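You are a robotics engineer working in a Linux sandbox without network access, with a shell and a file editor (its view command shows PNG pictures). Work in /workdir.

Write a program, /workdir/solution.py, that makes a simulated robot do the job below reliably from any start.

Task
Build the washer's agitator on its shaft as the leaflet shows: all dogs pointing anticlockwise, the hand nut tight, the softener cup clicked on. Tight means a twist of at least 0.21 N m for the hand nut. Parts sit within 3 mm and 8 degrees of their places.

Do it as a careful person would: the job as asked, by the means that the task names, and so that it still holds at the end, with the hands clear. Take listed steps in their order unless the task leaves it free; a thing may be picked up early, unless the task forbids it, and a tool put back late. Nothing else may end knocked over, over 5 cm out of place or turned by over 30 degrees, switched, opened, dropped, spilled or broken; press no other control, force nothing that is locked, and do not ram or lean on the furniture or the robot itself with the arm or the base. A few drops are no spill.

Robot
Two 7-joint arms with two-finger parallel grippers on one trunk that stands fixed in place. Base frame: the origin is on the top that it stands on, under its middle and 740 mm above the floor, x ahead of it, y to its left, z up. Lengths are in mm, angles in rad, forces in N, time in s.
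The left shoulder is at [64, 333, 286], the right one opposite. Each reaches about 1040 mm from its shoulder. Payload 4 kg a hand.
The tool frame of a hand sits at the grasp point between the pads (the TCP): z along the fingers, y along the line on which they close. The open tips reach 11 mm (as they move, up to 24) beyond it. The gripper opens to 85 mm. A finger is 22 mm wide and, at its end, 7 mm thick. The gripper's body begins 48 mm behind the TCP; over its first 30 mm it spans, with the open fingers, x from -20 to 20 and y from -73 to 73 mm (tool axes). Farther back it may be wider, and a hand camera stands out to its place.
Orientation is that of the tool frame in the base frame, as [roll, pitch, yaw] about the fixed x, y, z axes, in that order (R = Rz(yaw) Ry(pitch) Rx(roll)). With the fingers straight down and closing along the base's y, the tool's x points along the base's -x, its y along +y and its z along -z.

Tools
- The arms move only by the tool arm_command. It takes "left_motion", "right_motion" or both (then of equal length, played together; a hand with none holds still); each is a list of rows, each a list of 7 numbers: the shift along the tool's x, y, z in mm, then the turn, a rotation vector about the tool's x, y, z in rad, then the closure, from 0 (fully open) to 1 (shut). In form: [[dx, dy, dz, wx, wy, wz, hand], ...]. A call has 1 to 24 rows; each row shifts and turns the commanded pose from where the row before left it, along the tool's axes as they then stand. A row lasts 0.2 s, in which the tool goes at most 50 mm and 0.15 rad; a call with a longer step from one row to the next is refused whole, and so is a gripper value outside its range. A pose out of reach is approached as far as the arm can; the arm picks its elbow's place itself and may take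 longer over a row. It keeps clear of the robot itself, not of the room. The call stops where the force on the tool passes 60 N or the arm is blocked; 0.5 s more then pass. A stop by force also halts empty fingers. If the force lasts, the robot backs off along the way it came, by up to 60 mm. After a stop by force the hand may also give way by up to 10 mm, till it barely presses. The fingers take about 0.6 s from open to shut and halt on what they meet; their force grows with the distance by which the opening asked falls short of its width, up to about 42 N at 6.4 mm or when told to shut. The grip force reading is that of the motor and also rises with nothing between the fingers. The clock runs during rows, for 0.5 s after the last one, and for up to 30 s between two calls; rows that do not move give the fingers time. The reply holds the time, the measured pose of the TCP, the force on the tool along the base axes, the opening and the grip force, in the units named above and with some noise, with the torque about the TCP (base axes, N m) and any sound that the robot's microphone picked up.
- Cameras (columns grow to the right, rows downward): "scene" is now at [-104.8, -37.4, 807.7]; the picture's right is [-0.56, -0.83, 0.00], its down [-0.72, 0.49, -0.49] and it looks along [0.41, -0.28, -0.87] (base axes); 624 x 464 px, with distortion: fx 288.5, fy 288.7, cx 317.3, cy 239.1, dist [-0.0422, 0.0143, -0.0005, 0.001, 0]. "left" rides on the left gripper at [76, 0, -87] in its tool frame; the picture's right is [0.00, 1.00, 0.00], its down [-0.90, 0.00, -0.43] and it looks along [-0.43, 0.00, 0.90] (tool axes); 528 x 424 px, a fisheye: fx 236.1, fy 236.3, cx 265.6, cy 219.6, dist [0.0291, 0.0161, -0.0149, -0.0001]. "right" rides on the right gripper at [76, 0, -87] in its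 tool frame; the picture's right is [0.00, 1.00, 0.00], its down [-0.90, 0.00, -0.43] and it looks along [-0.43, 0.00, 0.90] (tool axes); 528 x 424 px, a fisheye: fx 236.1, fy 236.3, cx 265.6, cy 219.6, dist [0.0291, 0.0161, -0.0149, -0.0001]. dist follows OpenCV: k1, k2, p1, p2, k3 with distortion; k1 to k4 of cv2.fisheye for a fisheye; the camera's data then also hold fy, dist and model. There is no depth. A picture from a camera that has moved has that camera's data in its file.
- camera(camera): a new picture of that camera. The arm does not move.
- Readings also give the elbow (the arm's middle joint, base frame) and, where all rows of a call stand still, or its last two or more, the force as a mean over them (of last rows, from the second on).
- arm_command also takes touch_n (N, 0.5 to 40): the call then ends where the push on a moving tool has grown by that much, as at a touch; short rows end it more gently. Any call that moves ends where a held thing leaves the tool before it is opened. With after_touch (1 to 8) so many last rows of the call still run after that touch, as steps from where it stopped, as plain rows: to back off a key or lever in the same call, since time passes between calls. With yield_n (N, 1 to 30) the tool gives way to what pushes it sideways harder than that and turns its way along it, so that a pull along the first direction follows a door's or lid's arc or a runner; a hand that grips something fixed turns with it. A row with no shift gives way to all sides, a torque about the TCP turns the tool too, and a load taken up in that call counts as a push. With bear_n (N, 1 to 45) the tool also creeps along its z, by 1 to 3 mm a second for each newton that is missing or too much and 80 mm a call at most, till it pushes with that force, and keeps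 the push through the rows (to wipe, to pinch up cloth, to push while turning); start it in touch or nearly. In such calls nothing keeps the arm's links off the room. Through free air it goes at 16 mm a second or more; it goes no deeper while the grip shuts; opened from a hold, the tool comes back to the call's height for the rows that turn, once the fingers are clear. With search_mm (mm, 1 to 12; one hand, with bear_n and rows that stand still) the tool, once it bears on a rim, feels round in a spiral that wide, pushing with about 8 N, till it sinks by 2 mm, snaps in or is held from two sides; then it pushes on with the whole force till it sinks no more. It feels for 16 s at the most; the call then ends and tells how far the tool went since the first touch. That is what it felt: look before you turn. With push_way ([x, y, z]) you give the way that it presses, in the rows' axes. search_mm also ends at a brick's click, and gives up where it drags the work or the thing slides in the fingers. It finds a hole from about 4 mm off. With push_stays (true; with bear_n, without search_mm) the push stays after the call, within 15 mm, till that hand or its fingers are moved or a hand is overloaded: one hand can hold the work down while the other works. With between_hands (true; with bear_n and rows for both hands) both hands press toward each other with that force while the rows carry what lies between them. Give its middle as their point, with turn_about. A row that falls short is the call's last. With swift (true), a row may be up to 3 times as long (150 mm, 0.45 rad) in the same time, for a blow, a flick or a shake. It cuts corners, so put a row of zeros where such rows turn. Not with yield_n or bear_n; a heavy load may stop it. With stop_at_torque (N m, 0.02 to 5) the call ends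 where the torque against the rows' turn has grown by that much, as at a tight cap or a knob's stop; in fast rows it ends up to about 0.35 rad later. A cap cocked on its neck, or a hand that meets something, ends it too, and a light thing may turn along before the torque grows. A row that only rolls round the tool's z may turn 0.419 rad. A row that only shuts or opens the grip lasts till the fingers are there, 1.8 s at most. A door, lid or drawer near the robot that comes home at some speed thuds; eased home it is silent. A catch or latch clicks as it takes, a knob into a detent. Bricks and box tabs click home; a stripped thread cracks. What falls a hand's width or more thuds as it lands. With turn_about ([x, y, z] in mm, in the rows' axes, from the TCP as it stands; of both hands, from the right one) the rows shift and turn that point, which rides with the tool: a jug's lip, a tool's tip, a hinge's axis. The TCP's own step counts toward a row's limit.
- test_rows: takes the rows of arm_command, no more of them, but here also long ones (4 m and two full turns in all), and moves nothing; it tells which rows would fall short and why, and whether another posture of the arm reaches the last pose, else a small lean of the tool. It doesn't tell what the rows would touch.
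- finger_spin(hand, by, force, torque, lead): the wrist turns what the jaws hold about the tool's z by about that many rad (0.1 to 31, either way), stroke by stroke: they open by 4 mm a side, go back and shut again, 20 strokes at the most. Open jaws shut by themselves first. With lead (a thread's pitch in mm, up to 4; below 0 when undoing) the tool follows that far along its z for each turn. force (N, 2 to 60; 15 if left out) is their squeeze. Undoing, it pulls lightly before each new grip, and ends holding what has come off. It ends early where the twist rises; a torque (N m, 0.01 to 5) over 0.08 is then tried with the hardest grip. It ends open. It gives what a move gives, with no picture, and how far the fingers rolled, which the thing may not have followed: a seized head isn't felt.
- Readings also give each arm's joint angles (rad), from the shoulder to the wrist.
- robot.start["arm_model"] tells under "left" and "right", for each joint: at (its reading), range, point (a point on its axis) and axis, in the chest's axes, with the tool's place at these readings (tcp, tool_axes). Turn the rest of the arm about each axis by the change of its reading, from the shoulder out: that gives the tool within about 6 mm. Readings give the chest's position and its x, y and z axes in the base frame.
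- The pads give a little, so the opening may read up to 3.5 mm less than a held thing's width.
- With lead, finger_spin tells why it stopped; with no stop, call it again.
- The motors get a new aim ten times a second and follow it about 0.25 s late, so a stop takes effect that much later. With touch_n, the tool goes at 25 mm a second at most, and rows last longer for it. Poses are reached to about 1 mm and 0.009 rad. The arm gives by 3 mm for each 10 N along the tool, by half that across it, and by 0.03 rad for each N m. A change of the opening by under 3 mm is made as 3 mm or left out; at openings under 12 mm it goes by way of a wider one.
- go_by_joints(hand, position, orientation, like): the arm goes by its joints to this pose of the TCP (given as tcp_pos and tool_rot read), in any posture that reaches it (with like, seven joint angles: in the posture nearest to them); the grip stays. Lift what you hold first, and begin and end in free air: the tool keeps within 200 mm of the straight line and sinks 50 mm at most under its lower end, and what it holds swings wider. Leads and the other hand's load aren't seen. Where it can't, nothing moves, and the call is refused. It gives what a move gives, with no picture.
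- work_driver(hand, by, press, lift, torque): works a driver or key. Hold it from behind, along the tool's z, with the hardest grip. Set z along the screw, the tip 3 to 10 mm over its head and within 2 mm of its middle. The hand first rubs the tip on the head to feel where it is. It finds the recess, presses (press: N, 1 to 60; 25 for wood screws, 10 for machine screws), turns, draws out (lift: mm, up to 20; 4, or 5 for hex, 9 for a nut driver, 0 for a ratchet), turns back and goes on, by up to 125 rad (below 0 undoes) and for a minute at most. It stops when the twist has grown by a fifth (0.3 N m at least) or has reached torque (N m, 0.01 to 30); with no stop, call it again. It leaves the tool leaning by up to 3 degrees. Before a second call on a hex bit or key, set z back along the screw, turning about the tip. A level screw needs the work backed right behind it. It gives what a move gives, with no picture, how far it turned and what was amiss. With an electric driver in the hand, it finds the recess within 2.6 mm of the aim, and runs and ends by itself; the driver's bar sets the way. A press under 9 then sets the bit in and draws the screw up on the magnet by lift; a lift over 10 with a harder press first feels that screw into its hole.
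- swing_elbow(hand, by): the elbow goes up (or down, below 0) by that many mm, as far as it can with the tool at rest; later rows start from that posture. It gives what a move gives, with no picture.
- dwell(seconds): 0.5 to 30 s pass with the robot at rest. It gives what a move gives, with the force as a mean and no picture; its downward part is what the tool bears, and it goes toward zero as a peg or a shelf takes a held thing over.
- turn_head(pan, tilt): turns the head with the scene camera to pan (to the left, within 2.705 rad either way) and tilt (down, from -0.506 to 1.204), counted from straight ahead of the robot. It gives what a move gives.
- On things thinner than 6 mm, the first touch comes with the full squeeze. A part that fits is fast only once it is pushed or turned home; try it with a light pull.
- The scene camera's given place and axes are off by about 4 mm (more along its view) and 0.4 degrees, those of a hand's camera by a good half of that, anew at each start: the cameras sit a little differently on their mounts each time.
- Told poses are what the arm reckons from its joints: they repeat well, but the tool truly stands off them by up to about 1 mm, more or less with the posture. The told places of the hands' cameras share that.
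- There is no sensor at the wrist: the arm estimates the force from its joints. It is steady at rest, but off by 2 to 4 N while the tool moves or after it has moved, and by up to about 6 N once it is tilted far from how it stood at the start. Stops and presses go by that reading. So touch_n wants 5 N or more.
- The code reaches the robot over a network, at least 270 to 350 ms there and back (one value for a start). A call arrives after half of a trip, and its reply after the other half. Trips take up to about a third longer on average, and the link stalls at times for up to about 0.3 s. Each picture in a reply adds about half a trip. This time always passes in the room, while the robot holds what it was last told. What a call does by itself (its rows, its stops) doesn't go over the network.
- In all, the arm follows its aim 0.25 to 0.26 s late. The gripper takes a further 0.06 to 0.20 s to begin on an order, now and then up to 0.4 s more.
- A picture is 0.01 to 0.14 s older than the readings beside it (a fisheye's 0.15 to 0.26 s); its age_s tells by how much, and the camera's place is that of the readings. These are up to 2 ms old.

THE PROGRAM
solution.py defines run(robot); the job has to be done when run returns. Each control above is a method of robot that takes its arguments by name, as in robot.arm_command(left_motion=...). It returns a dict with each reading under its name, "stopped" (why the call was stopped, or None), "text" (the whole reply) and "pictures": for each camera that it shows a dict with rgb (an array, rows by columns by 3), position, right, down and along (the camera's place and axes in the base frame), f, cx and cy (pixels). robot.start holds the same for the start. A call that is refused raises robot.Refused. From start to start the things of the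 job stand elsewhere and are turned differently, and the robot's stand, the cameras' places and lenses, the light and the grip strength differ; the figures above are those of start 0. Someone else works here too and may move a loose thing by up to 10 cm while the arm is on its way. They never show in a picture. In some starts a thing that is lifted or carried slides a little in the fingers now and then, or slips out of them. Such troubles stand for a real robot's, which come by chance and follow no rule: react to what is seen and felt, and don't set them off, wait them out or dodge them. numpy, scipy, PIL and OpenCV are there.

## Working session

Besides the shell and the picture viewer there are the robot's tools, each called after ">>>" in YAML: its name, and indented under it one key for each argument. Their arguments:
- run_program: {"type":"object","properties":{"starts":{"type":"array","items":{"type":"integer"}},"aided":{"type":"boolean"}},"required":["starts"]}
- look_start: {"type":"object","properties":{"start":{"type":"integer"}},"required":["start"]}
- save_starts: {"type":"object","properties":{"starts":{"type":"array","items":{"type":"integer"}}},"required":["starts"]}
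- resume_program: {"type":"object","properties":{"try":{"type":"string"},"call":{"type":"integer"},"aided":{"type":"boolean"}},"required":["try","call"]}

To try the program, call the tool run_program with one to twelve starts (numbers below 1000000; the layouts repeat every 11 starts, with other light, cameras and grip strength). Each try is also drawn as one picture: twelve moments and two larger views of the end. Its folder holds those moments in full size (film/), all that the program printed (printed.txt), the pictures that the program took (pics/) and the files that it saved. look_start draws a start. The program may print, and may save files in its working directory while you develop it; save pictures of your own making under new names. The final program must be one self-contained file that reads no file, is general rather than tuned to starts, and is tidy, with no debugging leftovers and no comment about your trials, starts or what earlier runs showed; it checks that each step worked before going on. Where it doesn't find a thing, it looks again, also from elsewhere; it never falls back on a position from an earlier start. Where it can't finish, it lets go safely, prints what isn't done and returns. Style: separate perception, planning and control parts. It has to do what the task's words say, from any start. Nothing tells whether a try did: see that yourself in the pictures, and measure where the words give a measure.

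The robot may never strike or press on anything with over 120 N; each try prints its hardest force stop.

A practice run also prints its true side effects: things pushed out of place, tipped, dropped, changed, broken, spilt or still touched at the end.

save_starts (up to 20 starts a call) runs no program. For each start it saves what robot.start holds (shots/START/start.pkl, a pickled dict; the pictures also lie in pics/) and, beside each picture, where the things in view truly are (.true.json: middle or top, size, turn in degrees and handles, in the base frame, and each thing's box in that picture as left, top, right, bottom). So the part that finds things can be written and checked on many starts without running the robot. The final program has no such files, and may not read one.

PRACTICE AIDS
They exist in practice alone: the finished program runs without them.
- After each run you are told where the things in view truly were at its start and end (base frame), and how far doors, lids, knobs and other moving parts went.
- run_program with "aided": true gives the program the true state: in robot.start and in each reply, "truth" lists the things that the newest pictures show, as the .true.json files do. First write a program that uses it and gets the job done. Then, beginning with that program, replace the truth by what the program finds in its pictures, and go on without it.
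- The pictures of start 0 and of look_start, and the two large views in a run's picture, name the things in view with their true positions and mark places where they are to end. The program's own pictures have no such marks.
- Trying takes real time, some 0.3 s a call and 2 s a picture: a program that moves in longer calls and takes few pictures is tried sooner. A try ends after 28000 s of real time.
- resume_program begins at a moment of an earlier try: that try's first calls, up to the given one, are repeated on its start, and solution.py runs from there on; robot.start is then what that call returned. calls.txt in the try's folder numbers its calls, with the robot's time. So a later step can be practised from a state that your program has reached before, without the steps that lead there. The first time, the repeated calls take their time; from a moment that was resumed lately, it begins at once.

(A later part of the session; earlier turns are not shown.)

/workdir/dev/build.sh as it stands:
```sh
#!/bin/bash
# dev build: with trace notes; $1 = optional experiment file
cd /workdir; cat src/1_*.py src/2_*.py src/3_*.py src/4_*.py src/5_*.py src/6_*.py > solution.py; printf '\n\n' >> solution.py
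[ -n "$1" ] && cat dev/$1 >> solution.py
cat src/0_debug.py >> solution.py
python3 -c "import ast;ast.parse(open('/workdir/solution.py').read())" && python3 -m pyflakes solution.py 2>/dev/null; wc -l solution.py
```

View /workdir/tmp/a.png

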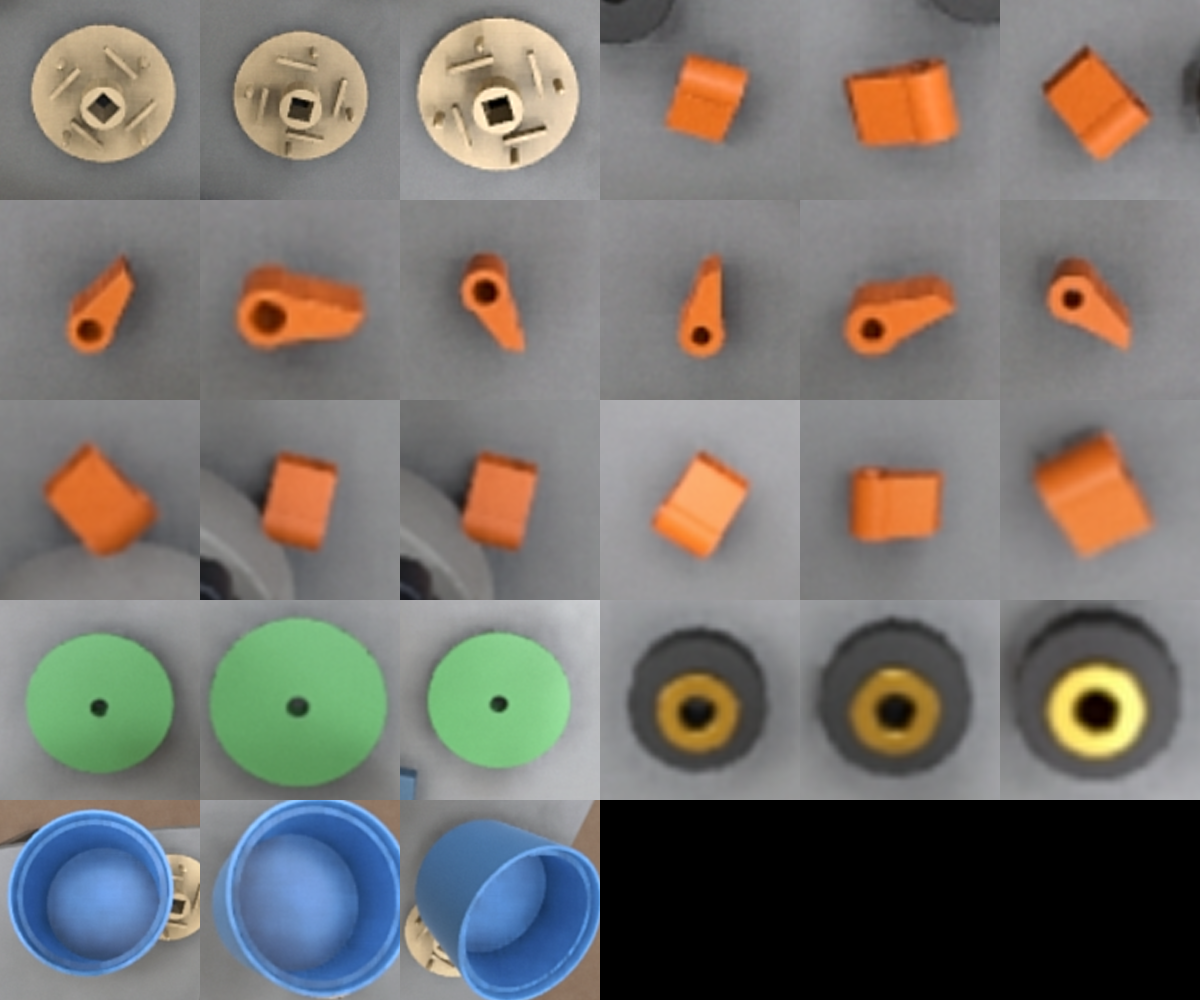

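```bash
cd /workdir; dev/build.sh; wc -l src/*; cat src/1_geometry.py src/2_parts.py
```

```text
1635 solution.py
   28 src/0_debug.py
  143 src/1_geometry.py
  252 src/2_parts.py
  409 src/3_perception.py
  225 src/4_planning.py
  125 src/5_control.py
  451 src/6_job.py
 1633 total
"""Builds the washer's agitator on its shaft, in the leaflet's order.

The file has six sections: geometry, the parts' shapes, perception, planning, control and the job.
Lengths are in mm and angles in rad. A pose is a 4 x 4 matrix, in the base frame unless named otherwise.
"""
import collections
import itertools
import math
from dataclasses import dataclass

import cv2
import numpy as np
from scipy.spatial.transform import Rotation

# ======================================================================================================
# Geometry
# ======================================================================================================

UP = np.array([0.0, 0.0, 1.0])
TURN = 2 * math.pi
DEG = math.pi / 180


def pose_of(position=(0, 0, 0), rotvec=(0, 0, 0)):
    pose = np.eye(4)
    pose[:3, :3] = cv2.Rodrigues(np.array(rotvec, float))[0]
    pose[:3, 3] = position
    return pose


def pose_from_axes(position, axes):
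    """The pose whose x, y and z axes are the given three, squared up."""
    u, _, vt = np.linalg.svd(np.array(axes, float).T)
    pose = pose_of(position)
    pose[:3, :3] = u @ vt
    return pose


def upright(x, y, z, yaw=0.0):
    return pose_of((x, y, z), (0, 0, yaw))


def tool_down(position, heading, lean=0.0):
    """Fingers down and the camera toward heading; a lean swings the wrist toward the camera's side."""
    return upright(*position, heading) @ pose_of(rotvec=(math.pi, 0, 0)) @ pose_of(rotvec=(0, -lean, 0))


def inverse(pose):
    return np.linalg.inv(pose)


def apply(pose, points):
    return np.asarray(points, float) @ pose[:3, :3].T + pose[:3, 3]


def shifted(pose, shift):
    return pose_of(shift) @ pose


def raised(pose, height):
    return shifted(pose, UP * height)


def nudged(pose, change, about):
    """pose after a shift change[:3] and a turn change[3:], both taken in the frame about."""
    return about @ pose_of(change[:3], change[3:6]) @ inverse(about) @ pose


def yaw_of(pose):
    return math.atan2(pose[1, 0], pose[0, 0])


def tilt_of(pose):
    return math.acos(np.clip(pose[2, 2], -1, 1))


def turn_between(a, b):
    """Rotation vector from pose a to pose b, in a's axes."""
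    return Rotation.from_matrix(a[:3, :3].T @ b[:3, :3]).as_rotvec()


def steps_between(a, b, length, angle=0.14):
    """Evenly spaced poses on the straight way from a to b, the last being b."""
    shift, turn = b[:3, 3] - a[:3, 3], turn_between(a, b)
    count = max(1, math.ceil(np.linalg.norm(shift) / length), math.ceil(np.linalg.norm(turn) / angle))
    return [shifted(a, share * shift) @ pose_of(rotvec=share * turn) for share in np.arange(1, count + 1) / count]


def wrap(angle, period=TURN):
    return (angle + period / 2) % period - period / 2


def direction(angle):
    return np.array([math.cos(angle), math.sin(angle), 0.0])


def apart(a, b):
    """Level distance between two poses."""
    return float(np.hypot(*(a[:2, 3] - b[:2, 3])))


def circle(radius, count=48, centre=(0, 0)):
    angles = (np.arange(count) + 0.5) * TURN / count
    return np.c_[np.cos(angles), np.sin(angles)] * radius / math.cos(math.pi / count) + centre


def rectangle(x0, x1, y0, y1):
    return np.array([[x1, y0], [x1, y1], [x0, y1], [x0, y0]], float)


def square(half):
    return rectangle(-half, half, -half, half)


def side_normals(outline):
    """Outward normals of an anticlockwise outline's sides."""
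    sides = np.roll(outline, -1, axis=0) - outline
    return np.c_[sides[:, 1], -sides[:, 0], np.zeros(len(sides))] / np.linalg.norm(sides, axis=1)[:, None]


class Prism:
    """A convex outline drawn out along z."""

    def __init__(self, outline, low, high):
        self.outline, self.low, self.high = outline, low, high
        walls = side_normals(outline)
        self.normals = np.vstack([walls, UP, -UP])
        self.offsets = np.r_[(walls[:, :2] * outline).sum(1), high, -low]
        self.corners = np.vstack([np.c_[outline, np.full(len(outline), z)] for z in (low, high)])

    def crossed(self, eye, points, inset=0.4):
        """Whether each line from eye through a point meets the prism, and whether it does so first."""
        rate = (points - eye) @ self.normals.T
        rate[np.abs(rate) < 1e-9] = 1e-9
        at = (self.offsets - inset - self.normals @ eye) / rate
        enters = np.where(rate < 0, at, 0).max(1)
        met = enters < np.where(rate > 0, at, np.inf).min(1)
        return met, met & (enters < 1)


def cylinder(radius, low, high, count=48):
    return Prism(circle(radius, count), low, high)


# ======================================================================================================
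# The parts' shapes. Each has its origin under the middle of its bore.
# ======================================================================================================

# How the colour changes from outside an edge to inside it, as weights on red, green and blue.
LIGHT = np.array([0.58, 0.58, 0.58])
DARK = -LIGHT
BLUE = np.array([-0.7, 0.0, 0.7])
GREEN = np.array([-0.41, 0.82, -0.41])
ORANGE = np.array([0.8, -0.1, -0.6])
TAN = np.array([0.7, 0.1, -0.7])

# An OUTLINE shows against the background only, a LIP wherever it is a skyline, a MARK on its face.
OUTLINE, LIP, MARK = range(3)


def edge_rows(outline, z, cap, contrast, rule, count=56, wall=1):
    """Samples along an outline at height z: point, tangent, the two faces' normals, contrast, rule."""
    sides = np.roll(outline, -1, axis=0) - outline
    lengths = np.linalg.norm(sides, axis=1)
    rows = []
    for corner, side, length, normal in zip(outline, sides, lengths, side_normals(outline)):
        samples = max(1, round(count * length / lengths.sum()))
        margin = 0.08 if samples > 2 else 0.0
        for share in margin + (1 - 2 * margin) * (np.arange(samples) + 0.5) / samples:
            rows.append([*(corner + share * side), z, *side / length, 0, *UP * cap, *normal * wall,
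                         *contrast, rule])
    return rows


def outline_edges(prism, contrast, count=56):
    rows = edge_rows(prism.outline, prism.high, 1, contrast, OUTLINE, count)
    rows += edge_rows(prism.outline, prism.low, -1, contrast, OUTLINE, count)
    walls = side_normals(prism.outline)
    height = prism.high - prism.low
    samples = int(np.clip(height / np.ptp(prism.outline) * 12, 0, 8))
    for corner, before, after in zip(prism.outline, np.roll(walls, 1, axis=0), walls):
        for share in (np.arange(samples) + 0.5) / max(samples, 1):
            rows.append([*corner, prism.low + share * height, *UP, *before, *after, *contrast, OUTLINE])
    return rows


def mark_edges(outline, z, contrast, cap=1, count=24):
    return edge_rows(outline, z, cap, contrast, MARK, count)


def bore_edges(radius, low, high, contrast):
    return (edge_rows(circle(radius), high, 1, contrast, LIP, wall=-1)
            + edge_rows(circle(radius), low, -1, contrast, LIP, wall=-1))


class Shape:
    """The edges by which a thing is known in a picture, and the solids that hide some of them."""

    def __init__(self, rows, solids=()):
        table = np.array(rows, float)
        self.points, self.tangents, self.face_a, self.face_b, self.contrast = (
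            table[:, i:i + 3] for i in range(0, 15, 3))
        self.rule = table[:, 15]
        self.outward = self.face_b + self.face_a * (self.rule != MARK)[:, None]
        self.solids = solids

    def seen_from(self, eye):
        sight = eye - self.points
        front_a, front_b = (sight * self.face_a).sum(1), (sight * self.face_b).sum(1)
        facing = front_a > 0.2 * np.linalg.norm(sight, axis=1)
        seen = np.flatnonzero(np.where(self.rule == MARK, facing, front_a * front_b < 0))
        for solid in self.solids:
            backed, hidden = solid.crossed(eye, self.points[seen])
            seen = seen[~np.where(self.rule[seen] == OUTLINE, backed, hidden)]
        return seen


@dataclass(frozen=True, eq=False)
class Part:
    name: str
    shape: Shape
    bulk: tuple         # prisms that enclose it
    colour: str
    spot: tuple         # as a spot in a picture: inner radius, outer radius, height
    symmetry: int       # like positions in a full turn; 0 for a round part
    width: float        # between the pads
    opening: float      # of the fingers on the way to it
    tips: tuple         # heights of the finger tips on it, the best first
    entry: float        # its height where it meets its guide
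    guided: float       # the height under which its guide holds it
    seat: float         # its height in the finished agitator
    rim: float = 0.0    # distance of the grip from its axis
    face: Shape = None  # what shows best on the shaft, if not its whole shape

    @property
    def least_merit(self):
        """Shadows and print can look like a dark part, so it has to fit better."""
        return 0.75 if self.colour == "dark" else 0.55

    @property
    def corners(self):
        return np.vstack([prism.corners for prism in self.bulk])

    @property
    def height(self):
        return max(prism.high for prism in self.bulk)

    @property
    def radius(self):
        return float(np.hypot(*self.corners[:, :2].T).max())

    @property
    def filling(self):
        """Points throughout its bulk."""
        return np.vstack([self.corners * (share, share, 1) for share in (0, 0.35, 0.7, 1)])

    @property
    def middle(self):
        return (self.corners.min(0) + self.corners.max(0)) / 2


PLATE_HALF, PLATE_TOP = 125.0, 12.0
SHOULDER, SHAFT_TOP = 193.5, 231.0
PIN_CIRCLE, PIN_TOP = 31.2, 199.0
THREAD_PITCH, THREAD_START = 1.25, 225.4


def plate_shape():
    slab = Prism(square(PLATE_HALF - 0.3), 0, PLATE_TOP - 0.3)
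    rows = outline_edges(slab, BLUE, 100)
    for corner in square(110):
        rows += mark_edges(circle(4.3, 10, corner), PLATE_TOP + 0.5, -BLUE, count=10)
    return Shape(rows, [slab])


def base_part():
    skirt, column = cylinder(105.2, 0, 4, 72), cylinder(21.5, 4, 165)
    rows = outline_edges(skirt, LIGHT) + outline_edges(column, LIGHT)
    rows += mark_edges(square(6.3), 165, DARK, count=32) + mark_edges(square(6.3), 0, DARK, -1)
    bulk = tuple(cylinder(radius, 0, top, 16) for radius, top in ((105, 32), (85, 50), (58, 68), (34, 80), (22, 165)))
    return Part("vaned base", Shape(rows, [skirt, column, cylinder(70, 4, 45, 16)]), bulk, "white", (0, 100, 8), 4,
                width=43, opening=66, tips=(152,), entry=SHAFT_TOP, guided=25, seat=PLATE_TOP)


def ring_part():
    rows = outline_edges(cylinder(29, 0, 8), DARK) + bore_edges(22.7, 0, 8, DARK)
    return Part("thrust ring", Shape(rows), (cylinder(29, 0, 8, 16),), "dark", (22, 30, 4), 0,
                width=57, opening=72, tips=(2,), entry=177, guided=173, seat=89)


def auger_part():
    drum, flight = cylinder(46.8, 0, 94), cylinder(63, 8, 68, 24)
    rows = outline_edges(drum, LIGHT) + mark_edges(circle(46.7), 94, LIGHT) + mark_edges(circle(42.8), 94, DARK)
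    return Part("auger", Shape(rows, [drum, flight]), (cylinder(64, 0, 70, 16), cylinder(47, 0, 94, 16)),
                "white", (36, 58, 70), 0, width=4.5, opening=20, tips=(76,), entry=177, guided=106, seat=97, rim=44.7)


def cam_part():
    disc, hub = cylinder(41.3, 0, 5.8), cylinder(12, 5.8, 24.5)
    rows = outline_edges(disc, TAN) + outline_edges(hub, TAN)
    rows += mark_edges(square(6.3), 24.5, DARK, count=32) + mark_edges(square(6.3), 0, DARK, -1)
    rib = rectangle(20.8, 24, -4, 19.6)
    for _ in range(4):
        rib = rib[:, ::-1] * (-1, 1)
        rows += mark_edges(rib, 10.8, LIGHT, count=14)
    return Part("drive cam", Shape(rows, [disc, hub]), (cylinder(41.3, 0, 6, 16), cylinder(34, 0, 24.5, 16)),
                "tan", (0, 40, 6), 4, width=24, opening=35, tips=(13.5,), entry=SHAFT_TOP, guided=189, seat=177)


def dog_part():
    head = [6.55 * direction(angle)[:2] for angle in np.linspace(166 * DEG, 369 * DEG, 15)]
    body = Prism(np.array(head + [(3.0, 21.1), (-2.1, 18.0)]), 0, 18)
    rows = outline_edges(body, ORANGE)
    rows += mark_edges(circle(2.8, 16), 18, DARK, count=16) + mark_edges(circle(2.8, 16), 0, DARK, -1, 16)
    face = Shape(mark_edges(body.outline, 18, ORANGE, count=56) + mark_edges(circle(2.8, 16), 18, DARK, count=16))
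    return Part("dog", Shape(rows, [body]), (body,), "orange", (0, 9, 10), 1,
                width=13, opening=25, tips=(10, 13.5), entry=PIN_TOP, guided=191, seat=183, face=face)


def retainer_part():
    disc, hub = cylinder(37.9, 0, 3.5), cylinder(12, 3.5, 16)
    rows = outline_edges(disc, GREEN) + outline_edges(hub, GREEN)
    rows += mark_edges(circle(4.4, 20), 16, DARK, count=20) + mark_edges(circle(4.4, 20), 0, DARK, -1, 20)
    return Part("retainer", Shape(rows, [disc, hub]), (cylinder(38, 0, 4, 16), cylinder(12, 0, 16, 16)),
                "green", (0, 36, 4), 0, width=24, opening=38, tips=(5.5,), entry=SHAFT_TOP, guided=211, seat=201.5)


def nut_part():
    body = cylinder(16, 4, 17)
    rows = outline_edges(body, DARK) + mark_edges(circle(4.4, 20), 17, DARK, count=20)
    return Part("hand nut", Shape(rows, [body]), (cylinder(16, 0, 17, 16),), "dark", (0, 15, 10), 0,
                width=31, opening=46, tips=(4, 8), entry=SHAFT_TOP, guided=227.5, seat=217.5)


def cup_part():
    wall, knob = cylinder(51, 0, 77.5), cylinder(18, 77.5, 97)
    rows = outline_edges(wall, BLUE) + outline_edges(knob, BLUE)
    rows += mark_edges(circle(47.8), 77.5, DARK) + mark_edges(circle(16.3), 97, LIGHT)
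    return Part("softener cup", Shape(rows, [wall, knob]), (cylinder(51, 0, 78, 16), cylinder(18, 0, 97, 16)),
                "blue", (0, 48, 45), 0, width=36, opening=52, tips=(76,), entry=191, guided=188, seat=184)


PLATE = plate_shape()
SHAFT = Shape(mark_edges(square(6), SHOULDER, -BLUE, count=32))
BASE, RING, AUGER, CAM = base_part(), ring_part(), auger_part(), cam_part()
DOG, RETAINER, NUT, CUP = dog_part(), retainer_part(), nut_part(), cup_part()
LEAFLET_ORDER = (BASE, RING, AUGER, CAM, DOG, DOG, DOG, DOG, RETAINER, NUT, CUP)


@dataclass(eq=False)
class Thing:
    """A part at a pose; merit tells how well a picture bore it out."""
    part: Part
    pose: np.ndarray
    merit: float = 1.0
    seen_from: float = 0.0      # the camera's distance

    @property
    def credit(self):
        return self.merit - self.seen_from / 1000

    @property
    def middle(self):
        return apply(self.pose, self.part.middle)

    def blocks(self):
        return [apply(self.pose, prism.corners) for prism in self.part.bulk]

    def overlaps(self, other):
        """Whether the two would take up the same piece of the table."""
        outlines = [cv2.convexHull(np.vstack(thing.blocks())[:, :2].astype(np.float32)) for thing in (self, other)]
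        return cv2.intersectConvexConvex(*outlines)[0] > 0.2 * min(map(cv2.contourArea, outlines))


def finger_reach(width):
    """How far the finger tips stand beyond the TCP at an opening."""
    return math.sqrt(57.5 ** 2 - (width / 2 - 5.7) ** 2) - 33.0


def hand_blocks(width):
    """The fingers, their links and the palm as convex blocks of corners in the tool frame."""
    pad, tip = width / 2, finger_reach(width)
    finger = (11, [(pad, tip), (pad + 7, tip), (pad + 14, tip - 38), (pad, tip - 38)])
    links = (19, [(pad - 1, tip - 38), (pad + 24, tip - 32), (pad + 36, -50), (45, -80), (4, -56)])
    blocks = [np.array([(x, side * y, z) for x in (-half, half) for y, z in profile])
              for half, profile in (finger, links) for side in (-1, 1)]
    return blocks + [Prism(rectangle(-20, 20, -40, 40), -80, -48).corners]


ARM_FOOT = {"left": (60.0, 330.0), "right": (60.0, -330.0)}
ROBOT_BLOCKS = [prism.corners for prism in (
    cylinder(54, 0, 70, 16), Prism(rectangle(-125, 70, -32, 32), 0, 118), Prism(rectangle(-125, 22, -28, 28), 0, 700),
    *(Prism(circle(50, 16, foot), 0, 240) for foot in ARM_FOOT.values()),
    *(Prism(circle(70, 16, foot), 235, 335) for foot in ARM_FOOT.values()))]
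```

```bash
cd /workdir; cat src/3_perception.py
```

```text
# ======================================================================================================
# Perception
# ======================================================================================================

TABLE_AREA = (-30, 560, -900, 600)     # x and y limits of the search for parts
MAP_STEP = 2.5
EDGE_CONTRAST = 5.0


class Lens:
    """A fisheye camera's pose and its mapping of points to pixels."""

    def __init__(self, picture, pose):
        self.picture, self.pose = picture, pose
        self.eye = pose[:3, 3]

    def project(self, points):
        picture = self.picture
        x, y, z = np.moveaxis((points - self.eye) @ self.pose[:3, :3], -1, 0)
        off_axis = np.maximum(np.hypot(x, y), 1e-9)
        angle = np.arctan2(off_axis, z)
        k, a2 = picture["dist"], np.minimum(angle, 1.2) ** 2
        scale = angle * (1 + a2 * (k[0] + a2 * (k[1] + a2 * (k[2] + a2 * k[3])))) / off_axis
        return np.stack([picture["cx"] + picture["f"] * x * scale, picture["cy"] + picture["fy"] * y * scale], -1)

    def remounted(self, change):
        return Lens(self.picture, self.pose @ pose_of(change[:3], change[3:6]))


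def sample(image, pixels):
    pixels = pixels.astype(np.float32)
    return cv2.remap(image, pixels[..., 0], pixels[..., 1], cv2.INTER_LINEAR)


def table_grid(z, step=MAP_STEP):
    x, y = np.meshgrid(np.arange(*TABLE_AREA[:2], step), np.arange(*TABLE_AREA[2:], step))
    return np.stack([x, y, np.full_like(x, z)], -1).astype(np.float32)


class View:
    """One picture, with the lens that took it and the pixels in which the hand is not in the way."""

    def __init__(self, picture, tool, mount, width, gains=None):
        self.lens, self.tool = Lens(picture, tool @ mount), tool
        raw = np.asarray(picture["rgb"], np.float32)
        self.free = np.zeros(raw.shape[:2], np.uint8)
        self.free[4:-4, 4:-4] = 1
        rows, columns = np.indices(self.free.shape)
        self.free[np.hypot(columns - picture["cx"], rows - picture["cy"]) > 1.1 * picture["f"]] = 0
        self.free &= 1 - self.covered([apply(tool, block) for block in hand_blocks(width)], 2)
        self.gains = gains
        if gains is None:
            grey = self.table_colour(raw)
            self.gains = grey.mean() / grey
        self.rgb = raw * self.gains.astype(np.float32)

    def covered(self, blocks, margin=0):
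        """Mask of the pixels that show any of the convex blocks."""
        mask = np.zeros_like(self.free)
        shares = np.linspace(0, 1, 7)[:, None, None]
        for corners in blocks:
            ends = np.roll(corners, len(corners) // 2, axis=0)
            pixels = self.lens.project(corners + shares * (ends - corners)).reshape(-1, 2)
            cv2.fillConvexPoly(mask, cv2.convexHull(pixels.round().astype(np.int32)), 1)
        return cv2.dilate(mask, np.ones((2 * margin + 1,) * 2, np.uint8))

    def table_colour(self, rgb):
        """The commonest near-grey colour where the table top lies."""
        grid = table_grid(0, 10.0)
        pixels = self.lens.project(grid[(grid[..., 0] > -100) & (grid[..., 0] < 380)])[None]
        colours = np.log(sample(rgb, pixels)[sample(self.free, pixels) > 0] + 4)
        grey = np.full(3, np.median(colours[:, 1]))
        for window in (0.2, 0.12, 0.07, 0.05):
            off = colours - grey
            near = (np.abs(off[:, ::2] - off[:, 1:2]).max(1) < window) & (np.abs(off[:, 1]) < 0.2 + 2 * window)
            if near.sum() > 20:
                grey = np.median(colours[near], 0)
        return np.exp(grey)

    def colour_maps(self):
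        """How much each pixel looks like each colour, from 0 to 1."""
        logs = np.log((cv2.GaussianBlur(self.rgb, (0, 0), 0.7) + 4) / self.table_colour(self.rgb))
        light = logs[..., 1].astype(np.float32)
        red, blue = logs[..., 0] - light, logs[..., 2] - light
        warmth = red - blue
        level = np.clip(light * 80 + 128, 0, 255).astype(np.uint8)
        around = (cv2.medianBlur(level, 2 * int(30 * 240 / max(self.lens.eye[2], 150)) + 11) - 128.0) / 80

        def rise(value, start, end):
            return np.clip((value - start) / (end - start), 0, 1).astype(np.float32)

        plain = rise(np.abs(warmth - 0.05), 0.33, 0.2) * rise(np.abs(red + blue), 0.45, 0.3)
        plate = rise(warmth, -0.12, -0.26)
        return {"orange": rise(warmth, 0.2, 0.5) * rise(red, 0.13, 0.28),
                "green": rise(-red - blue, 0.25, 0.55) * rise(red, -0.05, -0.2),
                "blue": rise(warmth, -0.3, -0.55),
                "plate": plate,
                "tan": rise(warmth, 0.08, 0.2) * rise(light, 0.0, 0.18) * rise(red, 0.3, 0.2),
                "white": plain * rise(light, 0.02, 0.25),
                "dark": plain * rise(light - np.minimum(around, 0.1), -0.08, -0.35),
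                "top": np.maximum(rise(np.abs(warmth), 0.2, 0.12) * rise(np.abs(light + 0.15), 0.6, 0.4), plate)}


class Trace:
    """The edges of a shape that a view can see at a pose: their pixels and outward normals."""

    def __init__(self, view, shape, pose, lens=None, blockers=()):
        lens = lens or view.lens
        seen = shape.seen_from(apply(inverse(pose), lens.eye))
        for solid, place in blockers:
            to_solid = inverse(place)
            seen = seen[~solid.crossed(apply(to_solid, lens.eye), apply(to_solid @ pose, shape.points[seen]))[1]]
        self.possible = max(len(seen), 1)
        if len(seen):
            seen = seen[sample(view.free, lens.project(apply(pose, shape.points[seen]))[None])[0] > 0]
        self.view, self.points, self.contrast, self.rule = view, shape.points[seen], shape.contrast[seen], shape.rule[seen]
        self.pixels = lens.project(apply(pose, self.points))
        along = lens.project(apply(pose, self.points + 0.2 * shape.tangents[seen])) - self.pixels
        outward = lens.project(apply(pose, self.points + 0.2 * shape.outward[seen])) - self.pixels
        self.along = along / np.maximum(np.linalg.norm(along, axis=1, keepdims=True), 1e-9)
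        self.normals = self.along[:, ::-1] * (1, -1)
        self.normals *= np.sign((self.normals * outward).sum(1))[:, None]

    def __len__(self):
        return len(self.points)

    def steps(self, pixels, half=1.0):
        """The expected kind of contrast across each edge, at several pixels for each."""
        across = half * self.normals[:, None]
        change = sample(self.view.rgb, pixels - across) - sample(self.view.rgb, pixels + across)
        return np.einsum("nsk,nk->ns", change, self.contrast)

    def match(self, span):
        """Each edge's distance along its normal to the step in the picture; nan where there is none."""
        if not len(self):
            return np.zeros(0)
        offsets = np.arange(-span - 0.5, span + 0.51, 0.25)
        line = self.pixels[:, None] + offsets[:, None] * self.normals[:, None]
        steps = sum(self.steps(line + k * self.along[:, None]) for k in (-0.8, 0, 0.8)) / 3
        steps = cv2.GaussianBlur(steps, (9, 1), 1.5, borderType=cv2.BORDER_REPLICATE)
        before, here, after = steps[:, :-2], steps[:, 1:-1], steps[:, 2:]
        peaks = (here >= before) & (here > after) & (here > EDGE_CONTRAST)
        best = np.argmax(peaks * here * np.exp(-0.5 * (offsets[1:-1] / span) ** 2), axis=1)
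        pick = np.arange(len(best)), best
        fine = 0.125 * (after - before)[pick] / np.maximum((2 * here - before - after)[pick], 1e-6)
        return np.where(peaks[pick], offsets[best + 1] + fine, np.nan)

    def support(self, within=0.9):
        """The share of the edges that the picture shows where they should be."""
        return float((np.abs(self.match(2.0)) < within).sum() / max(len(self), 0.5 * self.possible))


def align(layout, spreads, spans=(4, 2.5, 1.5), blockers=()):
    """The parameters with which layout(parameters), a list of (view, lens, shape, pose), fits the pictures.

    spreads are the parameters' likely sizes; one of zero is held.
    """
    spreads = np.array(spreads, float)
    loose = np.flatnonzero(spreads)
    values = np.zeros(len(spreads))
    for span in spans:
        targets = []
        for view, lens, shape, pose in layout(values):
            trace = Trace(view, shape, pose, lens, blockers)
            offsets = trace.match(span)
            found = ~np.isnan(offsets)
            pixels = trace.pixels + offsets[:, None] * trace.normals
            targets.append((trace.points[found], pixels[found], trace.normals[found]))

        def misses(trial):
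            return np.concatenate([((lens.project(apply(pose, points)) - pixels) * normals).sum(1)
                                   for (_, lens, _, pose), (points, pixels, normals) in zip(layout(trial), targets)])

        miss = misses(values)
        slopes = np.stack([(misses(values + 0.01 * spreads * (np.arange(len(values)) == i)) - miss) * 100
                           for i in loose], 1)
        so_far, step = values[loose] / spreads[loose], np.zeros(len(loose))
        for scale in np.geomspace(span / 2, max(0.3, span / 6), 6):
            weighted = slopes.T / (1 + ((miss + slopes @ step) / scale) ** 2)
            step = np.linalg.solve(weighted @ slopes + np.eye(len(loose)), -weighted @ miss - so_far)
        values[loose] += step * spreads[loose]
    return values


def refine(view, shape, pose, spreads, about=None, spans=(4, 2.5, 1.5), blockers=()):
    """The pose near the given one that fits the view, and its support."""
    about = pose_of(pose[:3, 3]) if about is None else about
    change = align(lambda values: [(view, view.lens, shape, nudged(pose, values, about))], spreads, spans, blockers)
    pose = nudged(pose, change, about)
    return pose, Trace(view, shape, pose, blockers=blockers).support()


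def scan(view, shape, poses, reach, blockers=()):
    """Tries each pose at level shifts up to reach; gives (score, pose) for each, the best first."""
    results = []
    for pose in poses:
        trace = Trace(view, shape, pose, blockers=blockers)
        if len(trace) < 8:
            continue
        places = apply(pose, trace.points)
        per_mm = np.stack([view.lens.project(places + axis) - trace.pixels for axis in np.eye(3)[:2]], 1)
        count = int(np.clip(reach * np.abs(per_mm).max((1, 2)).mean() / 1.3, 2, 14))
        shifts = (np.indices((2 * count + 1,) * 2).reshape(2, -1).T - count) * reach / count
        steps = trace.steps(trace.pixels[:, None] + shifts @ per_mm, 1.5)
        scores = np.tanh(np.maximum(steps, -5) / 25).sum(0) / max(len(trace), 0.5 * trace.possible)
        results.append((float(scores.max()), shifted(pose, (*shifts[scores.argmax()], 0))))
    return sorted(results, key=lambda result: -result[0])


def yaw_choices(part):
    return {0: [0.0], 4: np.arange(10) * TURN / 40, 1: np.arange(24) * TURN / 24}[part.symmetry]


def level_spreads(part, shift):
    return shift, shift, 0, 0, 0, 0.2 if part.symmetry else 0


def locate(view, part, middle, reach):
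    """The part standing on the table with its middle within reach of the given place, or None."""
    poses = [upright(*middle[:2], 0, yaw) @ pose_of(-part.middle * (1, 1, 0)) for yaw in yaw_choices(part)]
    things = [Thing(part, *refine(view, part.shape, pose, level_spreads(part, 5), spans=(3, 2, 1.5)))
              for _, pose in scan(view, part.shape, poses, reach)[:2]]
    return max(things, key=lambda thing: thing.merit, default=None)


def spots(view, colour, ground, usable, spot, count):
    """Places on the table where a spot of the colour lies on bare top, the clearest first."""
    inner, outer, z = spot
    grid = table_grid(z, MAP_STEP * (2 if outer > 45 else 1))
    step = grid[0, 1, 0] - grid[0, 0, 0]
    pixels = view.lens.project(grid)
    sight = view.lens.eye - grid
    usable = sample(usable.astype(np.float32), pixels) * (sight[..., 2] > 0.55 * np.linalg.norm(sight, axis=-1))
    size = int((1.3 * outer + 18) / step)
    distance = np.hypot(*(np.indices((2 * size + 1,) * 2) - size)) * step
    inside, outside = (distance >= inner) & (distance <= outer), (distance > 1.15 * outer + 8) & (distance < size * step)
    outside |= distance < inner - 10

    def mean(image, where):
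        kernel = where.astype(np.float32) / where.sum()
        return cv2.filter2D(image * usable, -1, kernel) / np.maximum(cv2.filter2D(usable, -1, kernel), 0.6)

    colour = sample(colour, pixels)
    score = (mean(colour, inside) - mean(colour, outside)) * (mean(sample(ground, pixels), outside) > 0.25)
    found = []
    while len(found) < count and score.max() > 0.22:
        row, column = np.unravel_index(score.argmax(), score.shape)
        found.append(grid[row, column].astype(float))
        cv2.circle(score, (int(column), int(row)), int(max(outer, 18) / step), 0, -1)
    return found


def colour_share(view, colour, thing):
    """How much of the colour the picture has just inside the thing's outline."""
    trace = Trace(view, thing.part.shape, thing.pose)
    inside = (trace.pixels - trace.normals)[trace.contrast @ thing.part.shape.contrast[0] > 0.9]
    return float(sample(colour, inside[None]).mean()) if len(inside) else 0.0


def find_parts(view, wanted, known_blocks):
    """The loose parts of the wanted kinds that the view shows; known_blocks are left out of the search."""
    maps = view.colour_maps()
    usable = view.free & (1 - view.covered(known_blocks, 1))
    found = []
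    for part in sorted(set(wanted), key=lambda part: -part.height * part.radius):
        count, mine = wanted.count(part), []
        for middle in spots(view, maps[part.colour], maps["top"], usable, part.spot, count + 4):
            thing = locate(view, part, middle, 6 + 0.3 * part.height)
            if thing and thing.merit > part.least_merit and colour_share(view, maps[part.colour], thing) > 0.3:
                mine.append(thing)
        for thing in sorted(mine, key=lambda thing: -thing.merit):
            if count and not any(thing.overlaps(other) for other in found):
                found.append(thing)
                usable = usable & (1 - view.covered(thing.blocks()))
                count -= 1
    return found


def find_plate(view):
    """The pose of the plate under the shaft and its support, or None."""
    maps = view.colour_maps()
    results = []
    for middle in spots(view, maps["plate"], maps["top"], view.free, (0, PLATE_HALF, PLATE_TOP), 2):
        poses = [upright(*middle[:2], 0, yaw) for yaw in np.arange(-45, 45, 3) * DEG]
        for _, pose in scan(view, PLATE, poses, 30)[:1]:
            results.append(refine(view, PLATE, pose, (8, 8, 0, 0, 0, 0.05), spans=(6, 4, 2)))
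    return max(results, key=lambda result: result[1], default=None)


def calibrate(views, plate):
    """From views of the plate and down the shaft: the camera's error on its mount and the shaft's pose."""
    plate_about = pose_of(plate[:3, 3])

    def layout(values, with_shaft):
        place = nudged(plate, (*values[6:8], 0, 0, 0, values[8]), plate_about)
        items = [(view, view.lens.remounted(values), PLATE, place) for view in views]
        return items + [(view, lens, SHAFT, shifted(place, (*values[9:11], 0))) for view, lens, _, _ in items
                        if with_shaft and apart(lens.pose, place) < 90]

    spreads = (3, 3, 4, 0.006, 0.006, 0.006, 5, 5, 0.02)
    rough = np.r_[align(lambda values: layout(values, False), spreads, (6, 4, 2.5)), 0, 0]
    values = rough + align(lambda values: layout(rough + values, True), (*spreads, 1.5, 1.5), (3, 2, 1.5))
    items = layout(values, True)
    support = np.median([Trace(view, shape, pose, lens).support() for view, lens, shape, pose in items])
    return pose_of(values[:3], values[3:6]), items[-1][3], float(support)


def fit_on_table(view, thing, reach):
    """A closer fit of a part that should stand near where it was seen, or None if it does not."""
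    part = thing.part
    fits = [Thing(part, *refine(view, part.shape, thing.pose, level_spreads(part, 3)))]
    if fits[0].merit < 0.85:
        fits.append(locate(view, part, thing.middle, reach))
    best = max(filter(None, fits), key=lambda fit: fit.merit)
    return best if best.merit > 0.5 else None


def fit_in_hand(view, part, grip):
    """The grip of a held part that has plainly slid down or turned between the pads, or else None."""
    held = view.tool @ grip
    spreads = 0.4, 0.4, 2, 0, 0, 0.12 if part.symmetry else 0
    fits = [refine(view, part.shape, raised(held, -drop), spreads, spans=(3, 2, 1.5)) for drop in range(0, 13, 3)]
    pose, support = max(fits, key=lambda fit: fit[1])
    moved = held[2, 3] - pose[2, 3] > 2.5 or np.linalg.norm(turn_between(held, pose)) > 3 * DEG
    if moved and support > max(0.45, Trace(view, part.shape, held).support() + 0.1):
        return inverse(view.tool) @ pose
    return None


def fit_on_shaft(view, part, seats, mounted):
    """The part as it sits at one of its seats or has stuck above it, or None."""
    blockers = [(solid, thing.pose) for thing in mounted if thing.part is not AUGER
                for solid in thing.part.shape.solids]
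    turns = np.arange(-45, 45, 10) * DEG if part.symmetry else [0]
    poses = [seat @ upright(0, 0, height, turn) for seat in seats for turn in turns
             for height in np.arange(0, part.entry - part.seat + 3, 3.0)]
    spreads = 0.7, 0.7, 2, 0, 0, 0.1 if part.symmetry else 0
    shape = part.face or part.shape
    fits = [Thing(part, *refine(view, shape, pose, spreads, spans=(3, 2, 1.5), blockers=blockers))
            for pose in [*seats, *(pose for _, pose in scan(view, shape, poses, 1.0, blockers)[:3])]]
    colour = view.colour_maps()[part.colour]
    fits = [fit for fit in fits if fit.merit > 0.55 and colour_share(view, colour, fit) > 0.12]
    return max(fits, key=lambda fit: fit.merit - 0.002 * fit.pose[2, 3], default=None)


class Bench:
    """What is known of the table: the shaft, the loose parts and the mounted ones."""

    def __init__(self):
        self.shaft = None
        self.loose, self.mounted = [], []
        self.places_seen = []

    @property
    def due(self):
        return list(LEAFLET_ORDER[len(self.mounted):])

    @property
    def missing(self):
        found = [thing.part for thing in self.loose]
        return [part for part in set(self.due) if found.count(part) < self.due.count(part)]

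    @property
    def table(self):
        """Points that are known to lie on the table."""
        return np.vstack([apply(self.shaft, PLATE.points), *self.places_seen])

    def pins(self):
        return [self.shaft @ upright(0, 0, 0, k * TURN / 4) @ pose_of((PIN_CIRCLE, 0, 0)) for k in range(4)]

    def free_pins(self):
        return [pin for pin in self.pins() if all(apart(pin, thing.pose) > 10 for thing in self.mounted)]

    def forget(self, thing):
        self.loose = [other for other in self.loose if other is not thing]

    def standing_blocks(self):
        blocks = ROBOT_BLOCKS + [apply(self.shaft, cylinder(9, 0, SHAFT_TOP, 8).corners)]
        return blocks + [block for thing in self.mounted for block in thing.blocks()]

    def blocks(self, but=None):
        plate = apply(self.shaft, Prism(square(PLATE_HALF), 0, PLATE_TOP).corners)
        loose = [block for thing in self.loose if thing is not but for block in thing.blocks()]
        return self.standing_blocks() + [plate] + loose

    def in_sight(self, view, thing):
        """Whether nothing known stands between the camera and the thing's place."""
        trace = Trace(view, thing.part.shape, thing.pose)
        if len(trace) < 0.7 * trace.possible:
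            return False
        hidden = view.covered([block for block in self.blocks(but=thing) if block[:, 2].max() > PLATE_TOP])
        return sample(hidden, trace.pixels[None]).mean() < 0.3

    def update(self, view):
        """Takes in the loose parts that the view shows and forgets those that have gone."""
        sightings = find_parts(view, self.due, self.standing_blocks())
        for thing in [thing for thing in self.loose if self.in_sight(view, thing)]:
            fit = fit_on_table(view, thing, 10)
            if fit is None:
                self.loose.remove(thing)
            elif fit.merit > thing.part.least_merit:
                sightings.append(fit)
        for thing in sightings:
            thing.seen_from = float(np.linalg.norm(thing.middle - view.lens.eye))
            rivals = [other for other in self.loose if thing.overlaps(other)]
            if all(thing.credit > other.credit for other in rivals):
                self.loose = [other for other in self.loose if other not in rivals] + [thing]
                self.places_seen += [thing.middle] * (thing.merit > 0.8)
```

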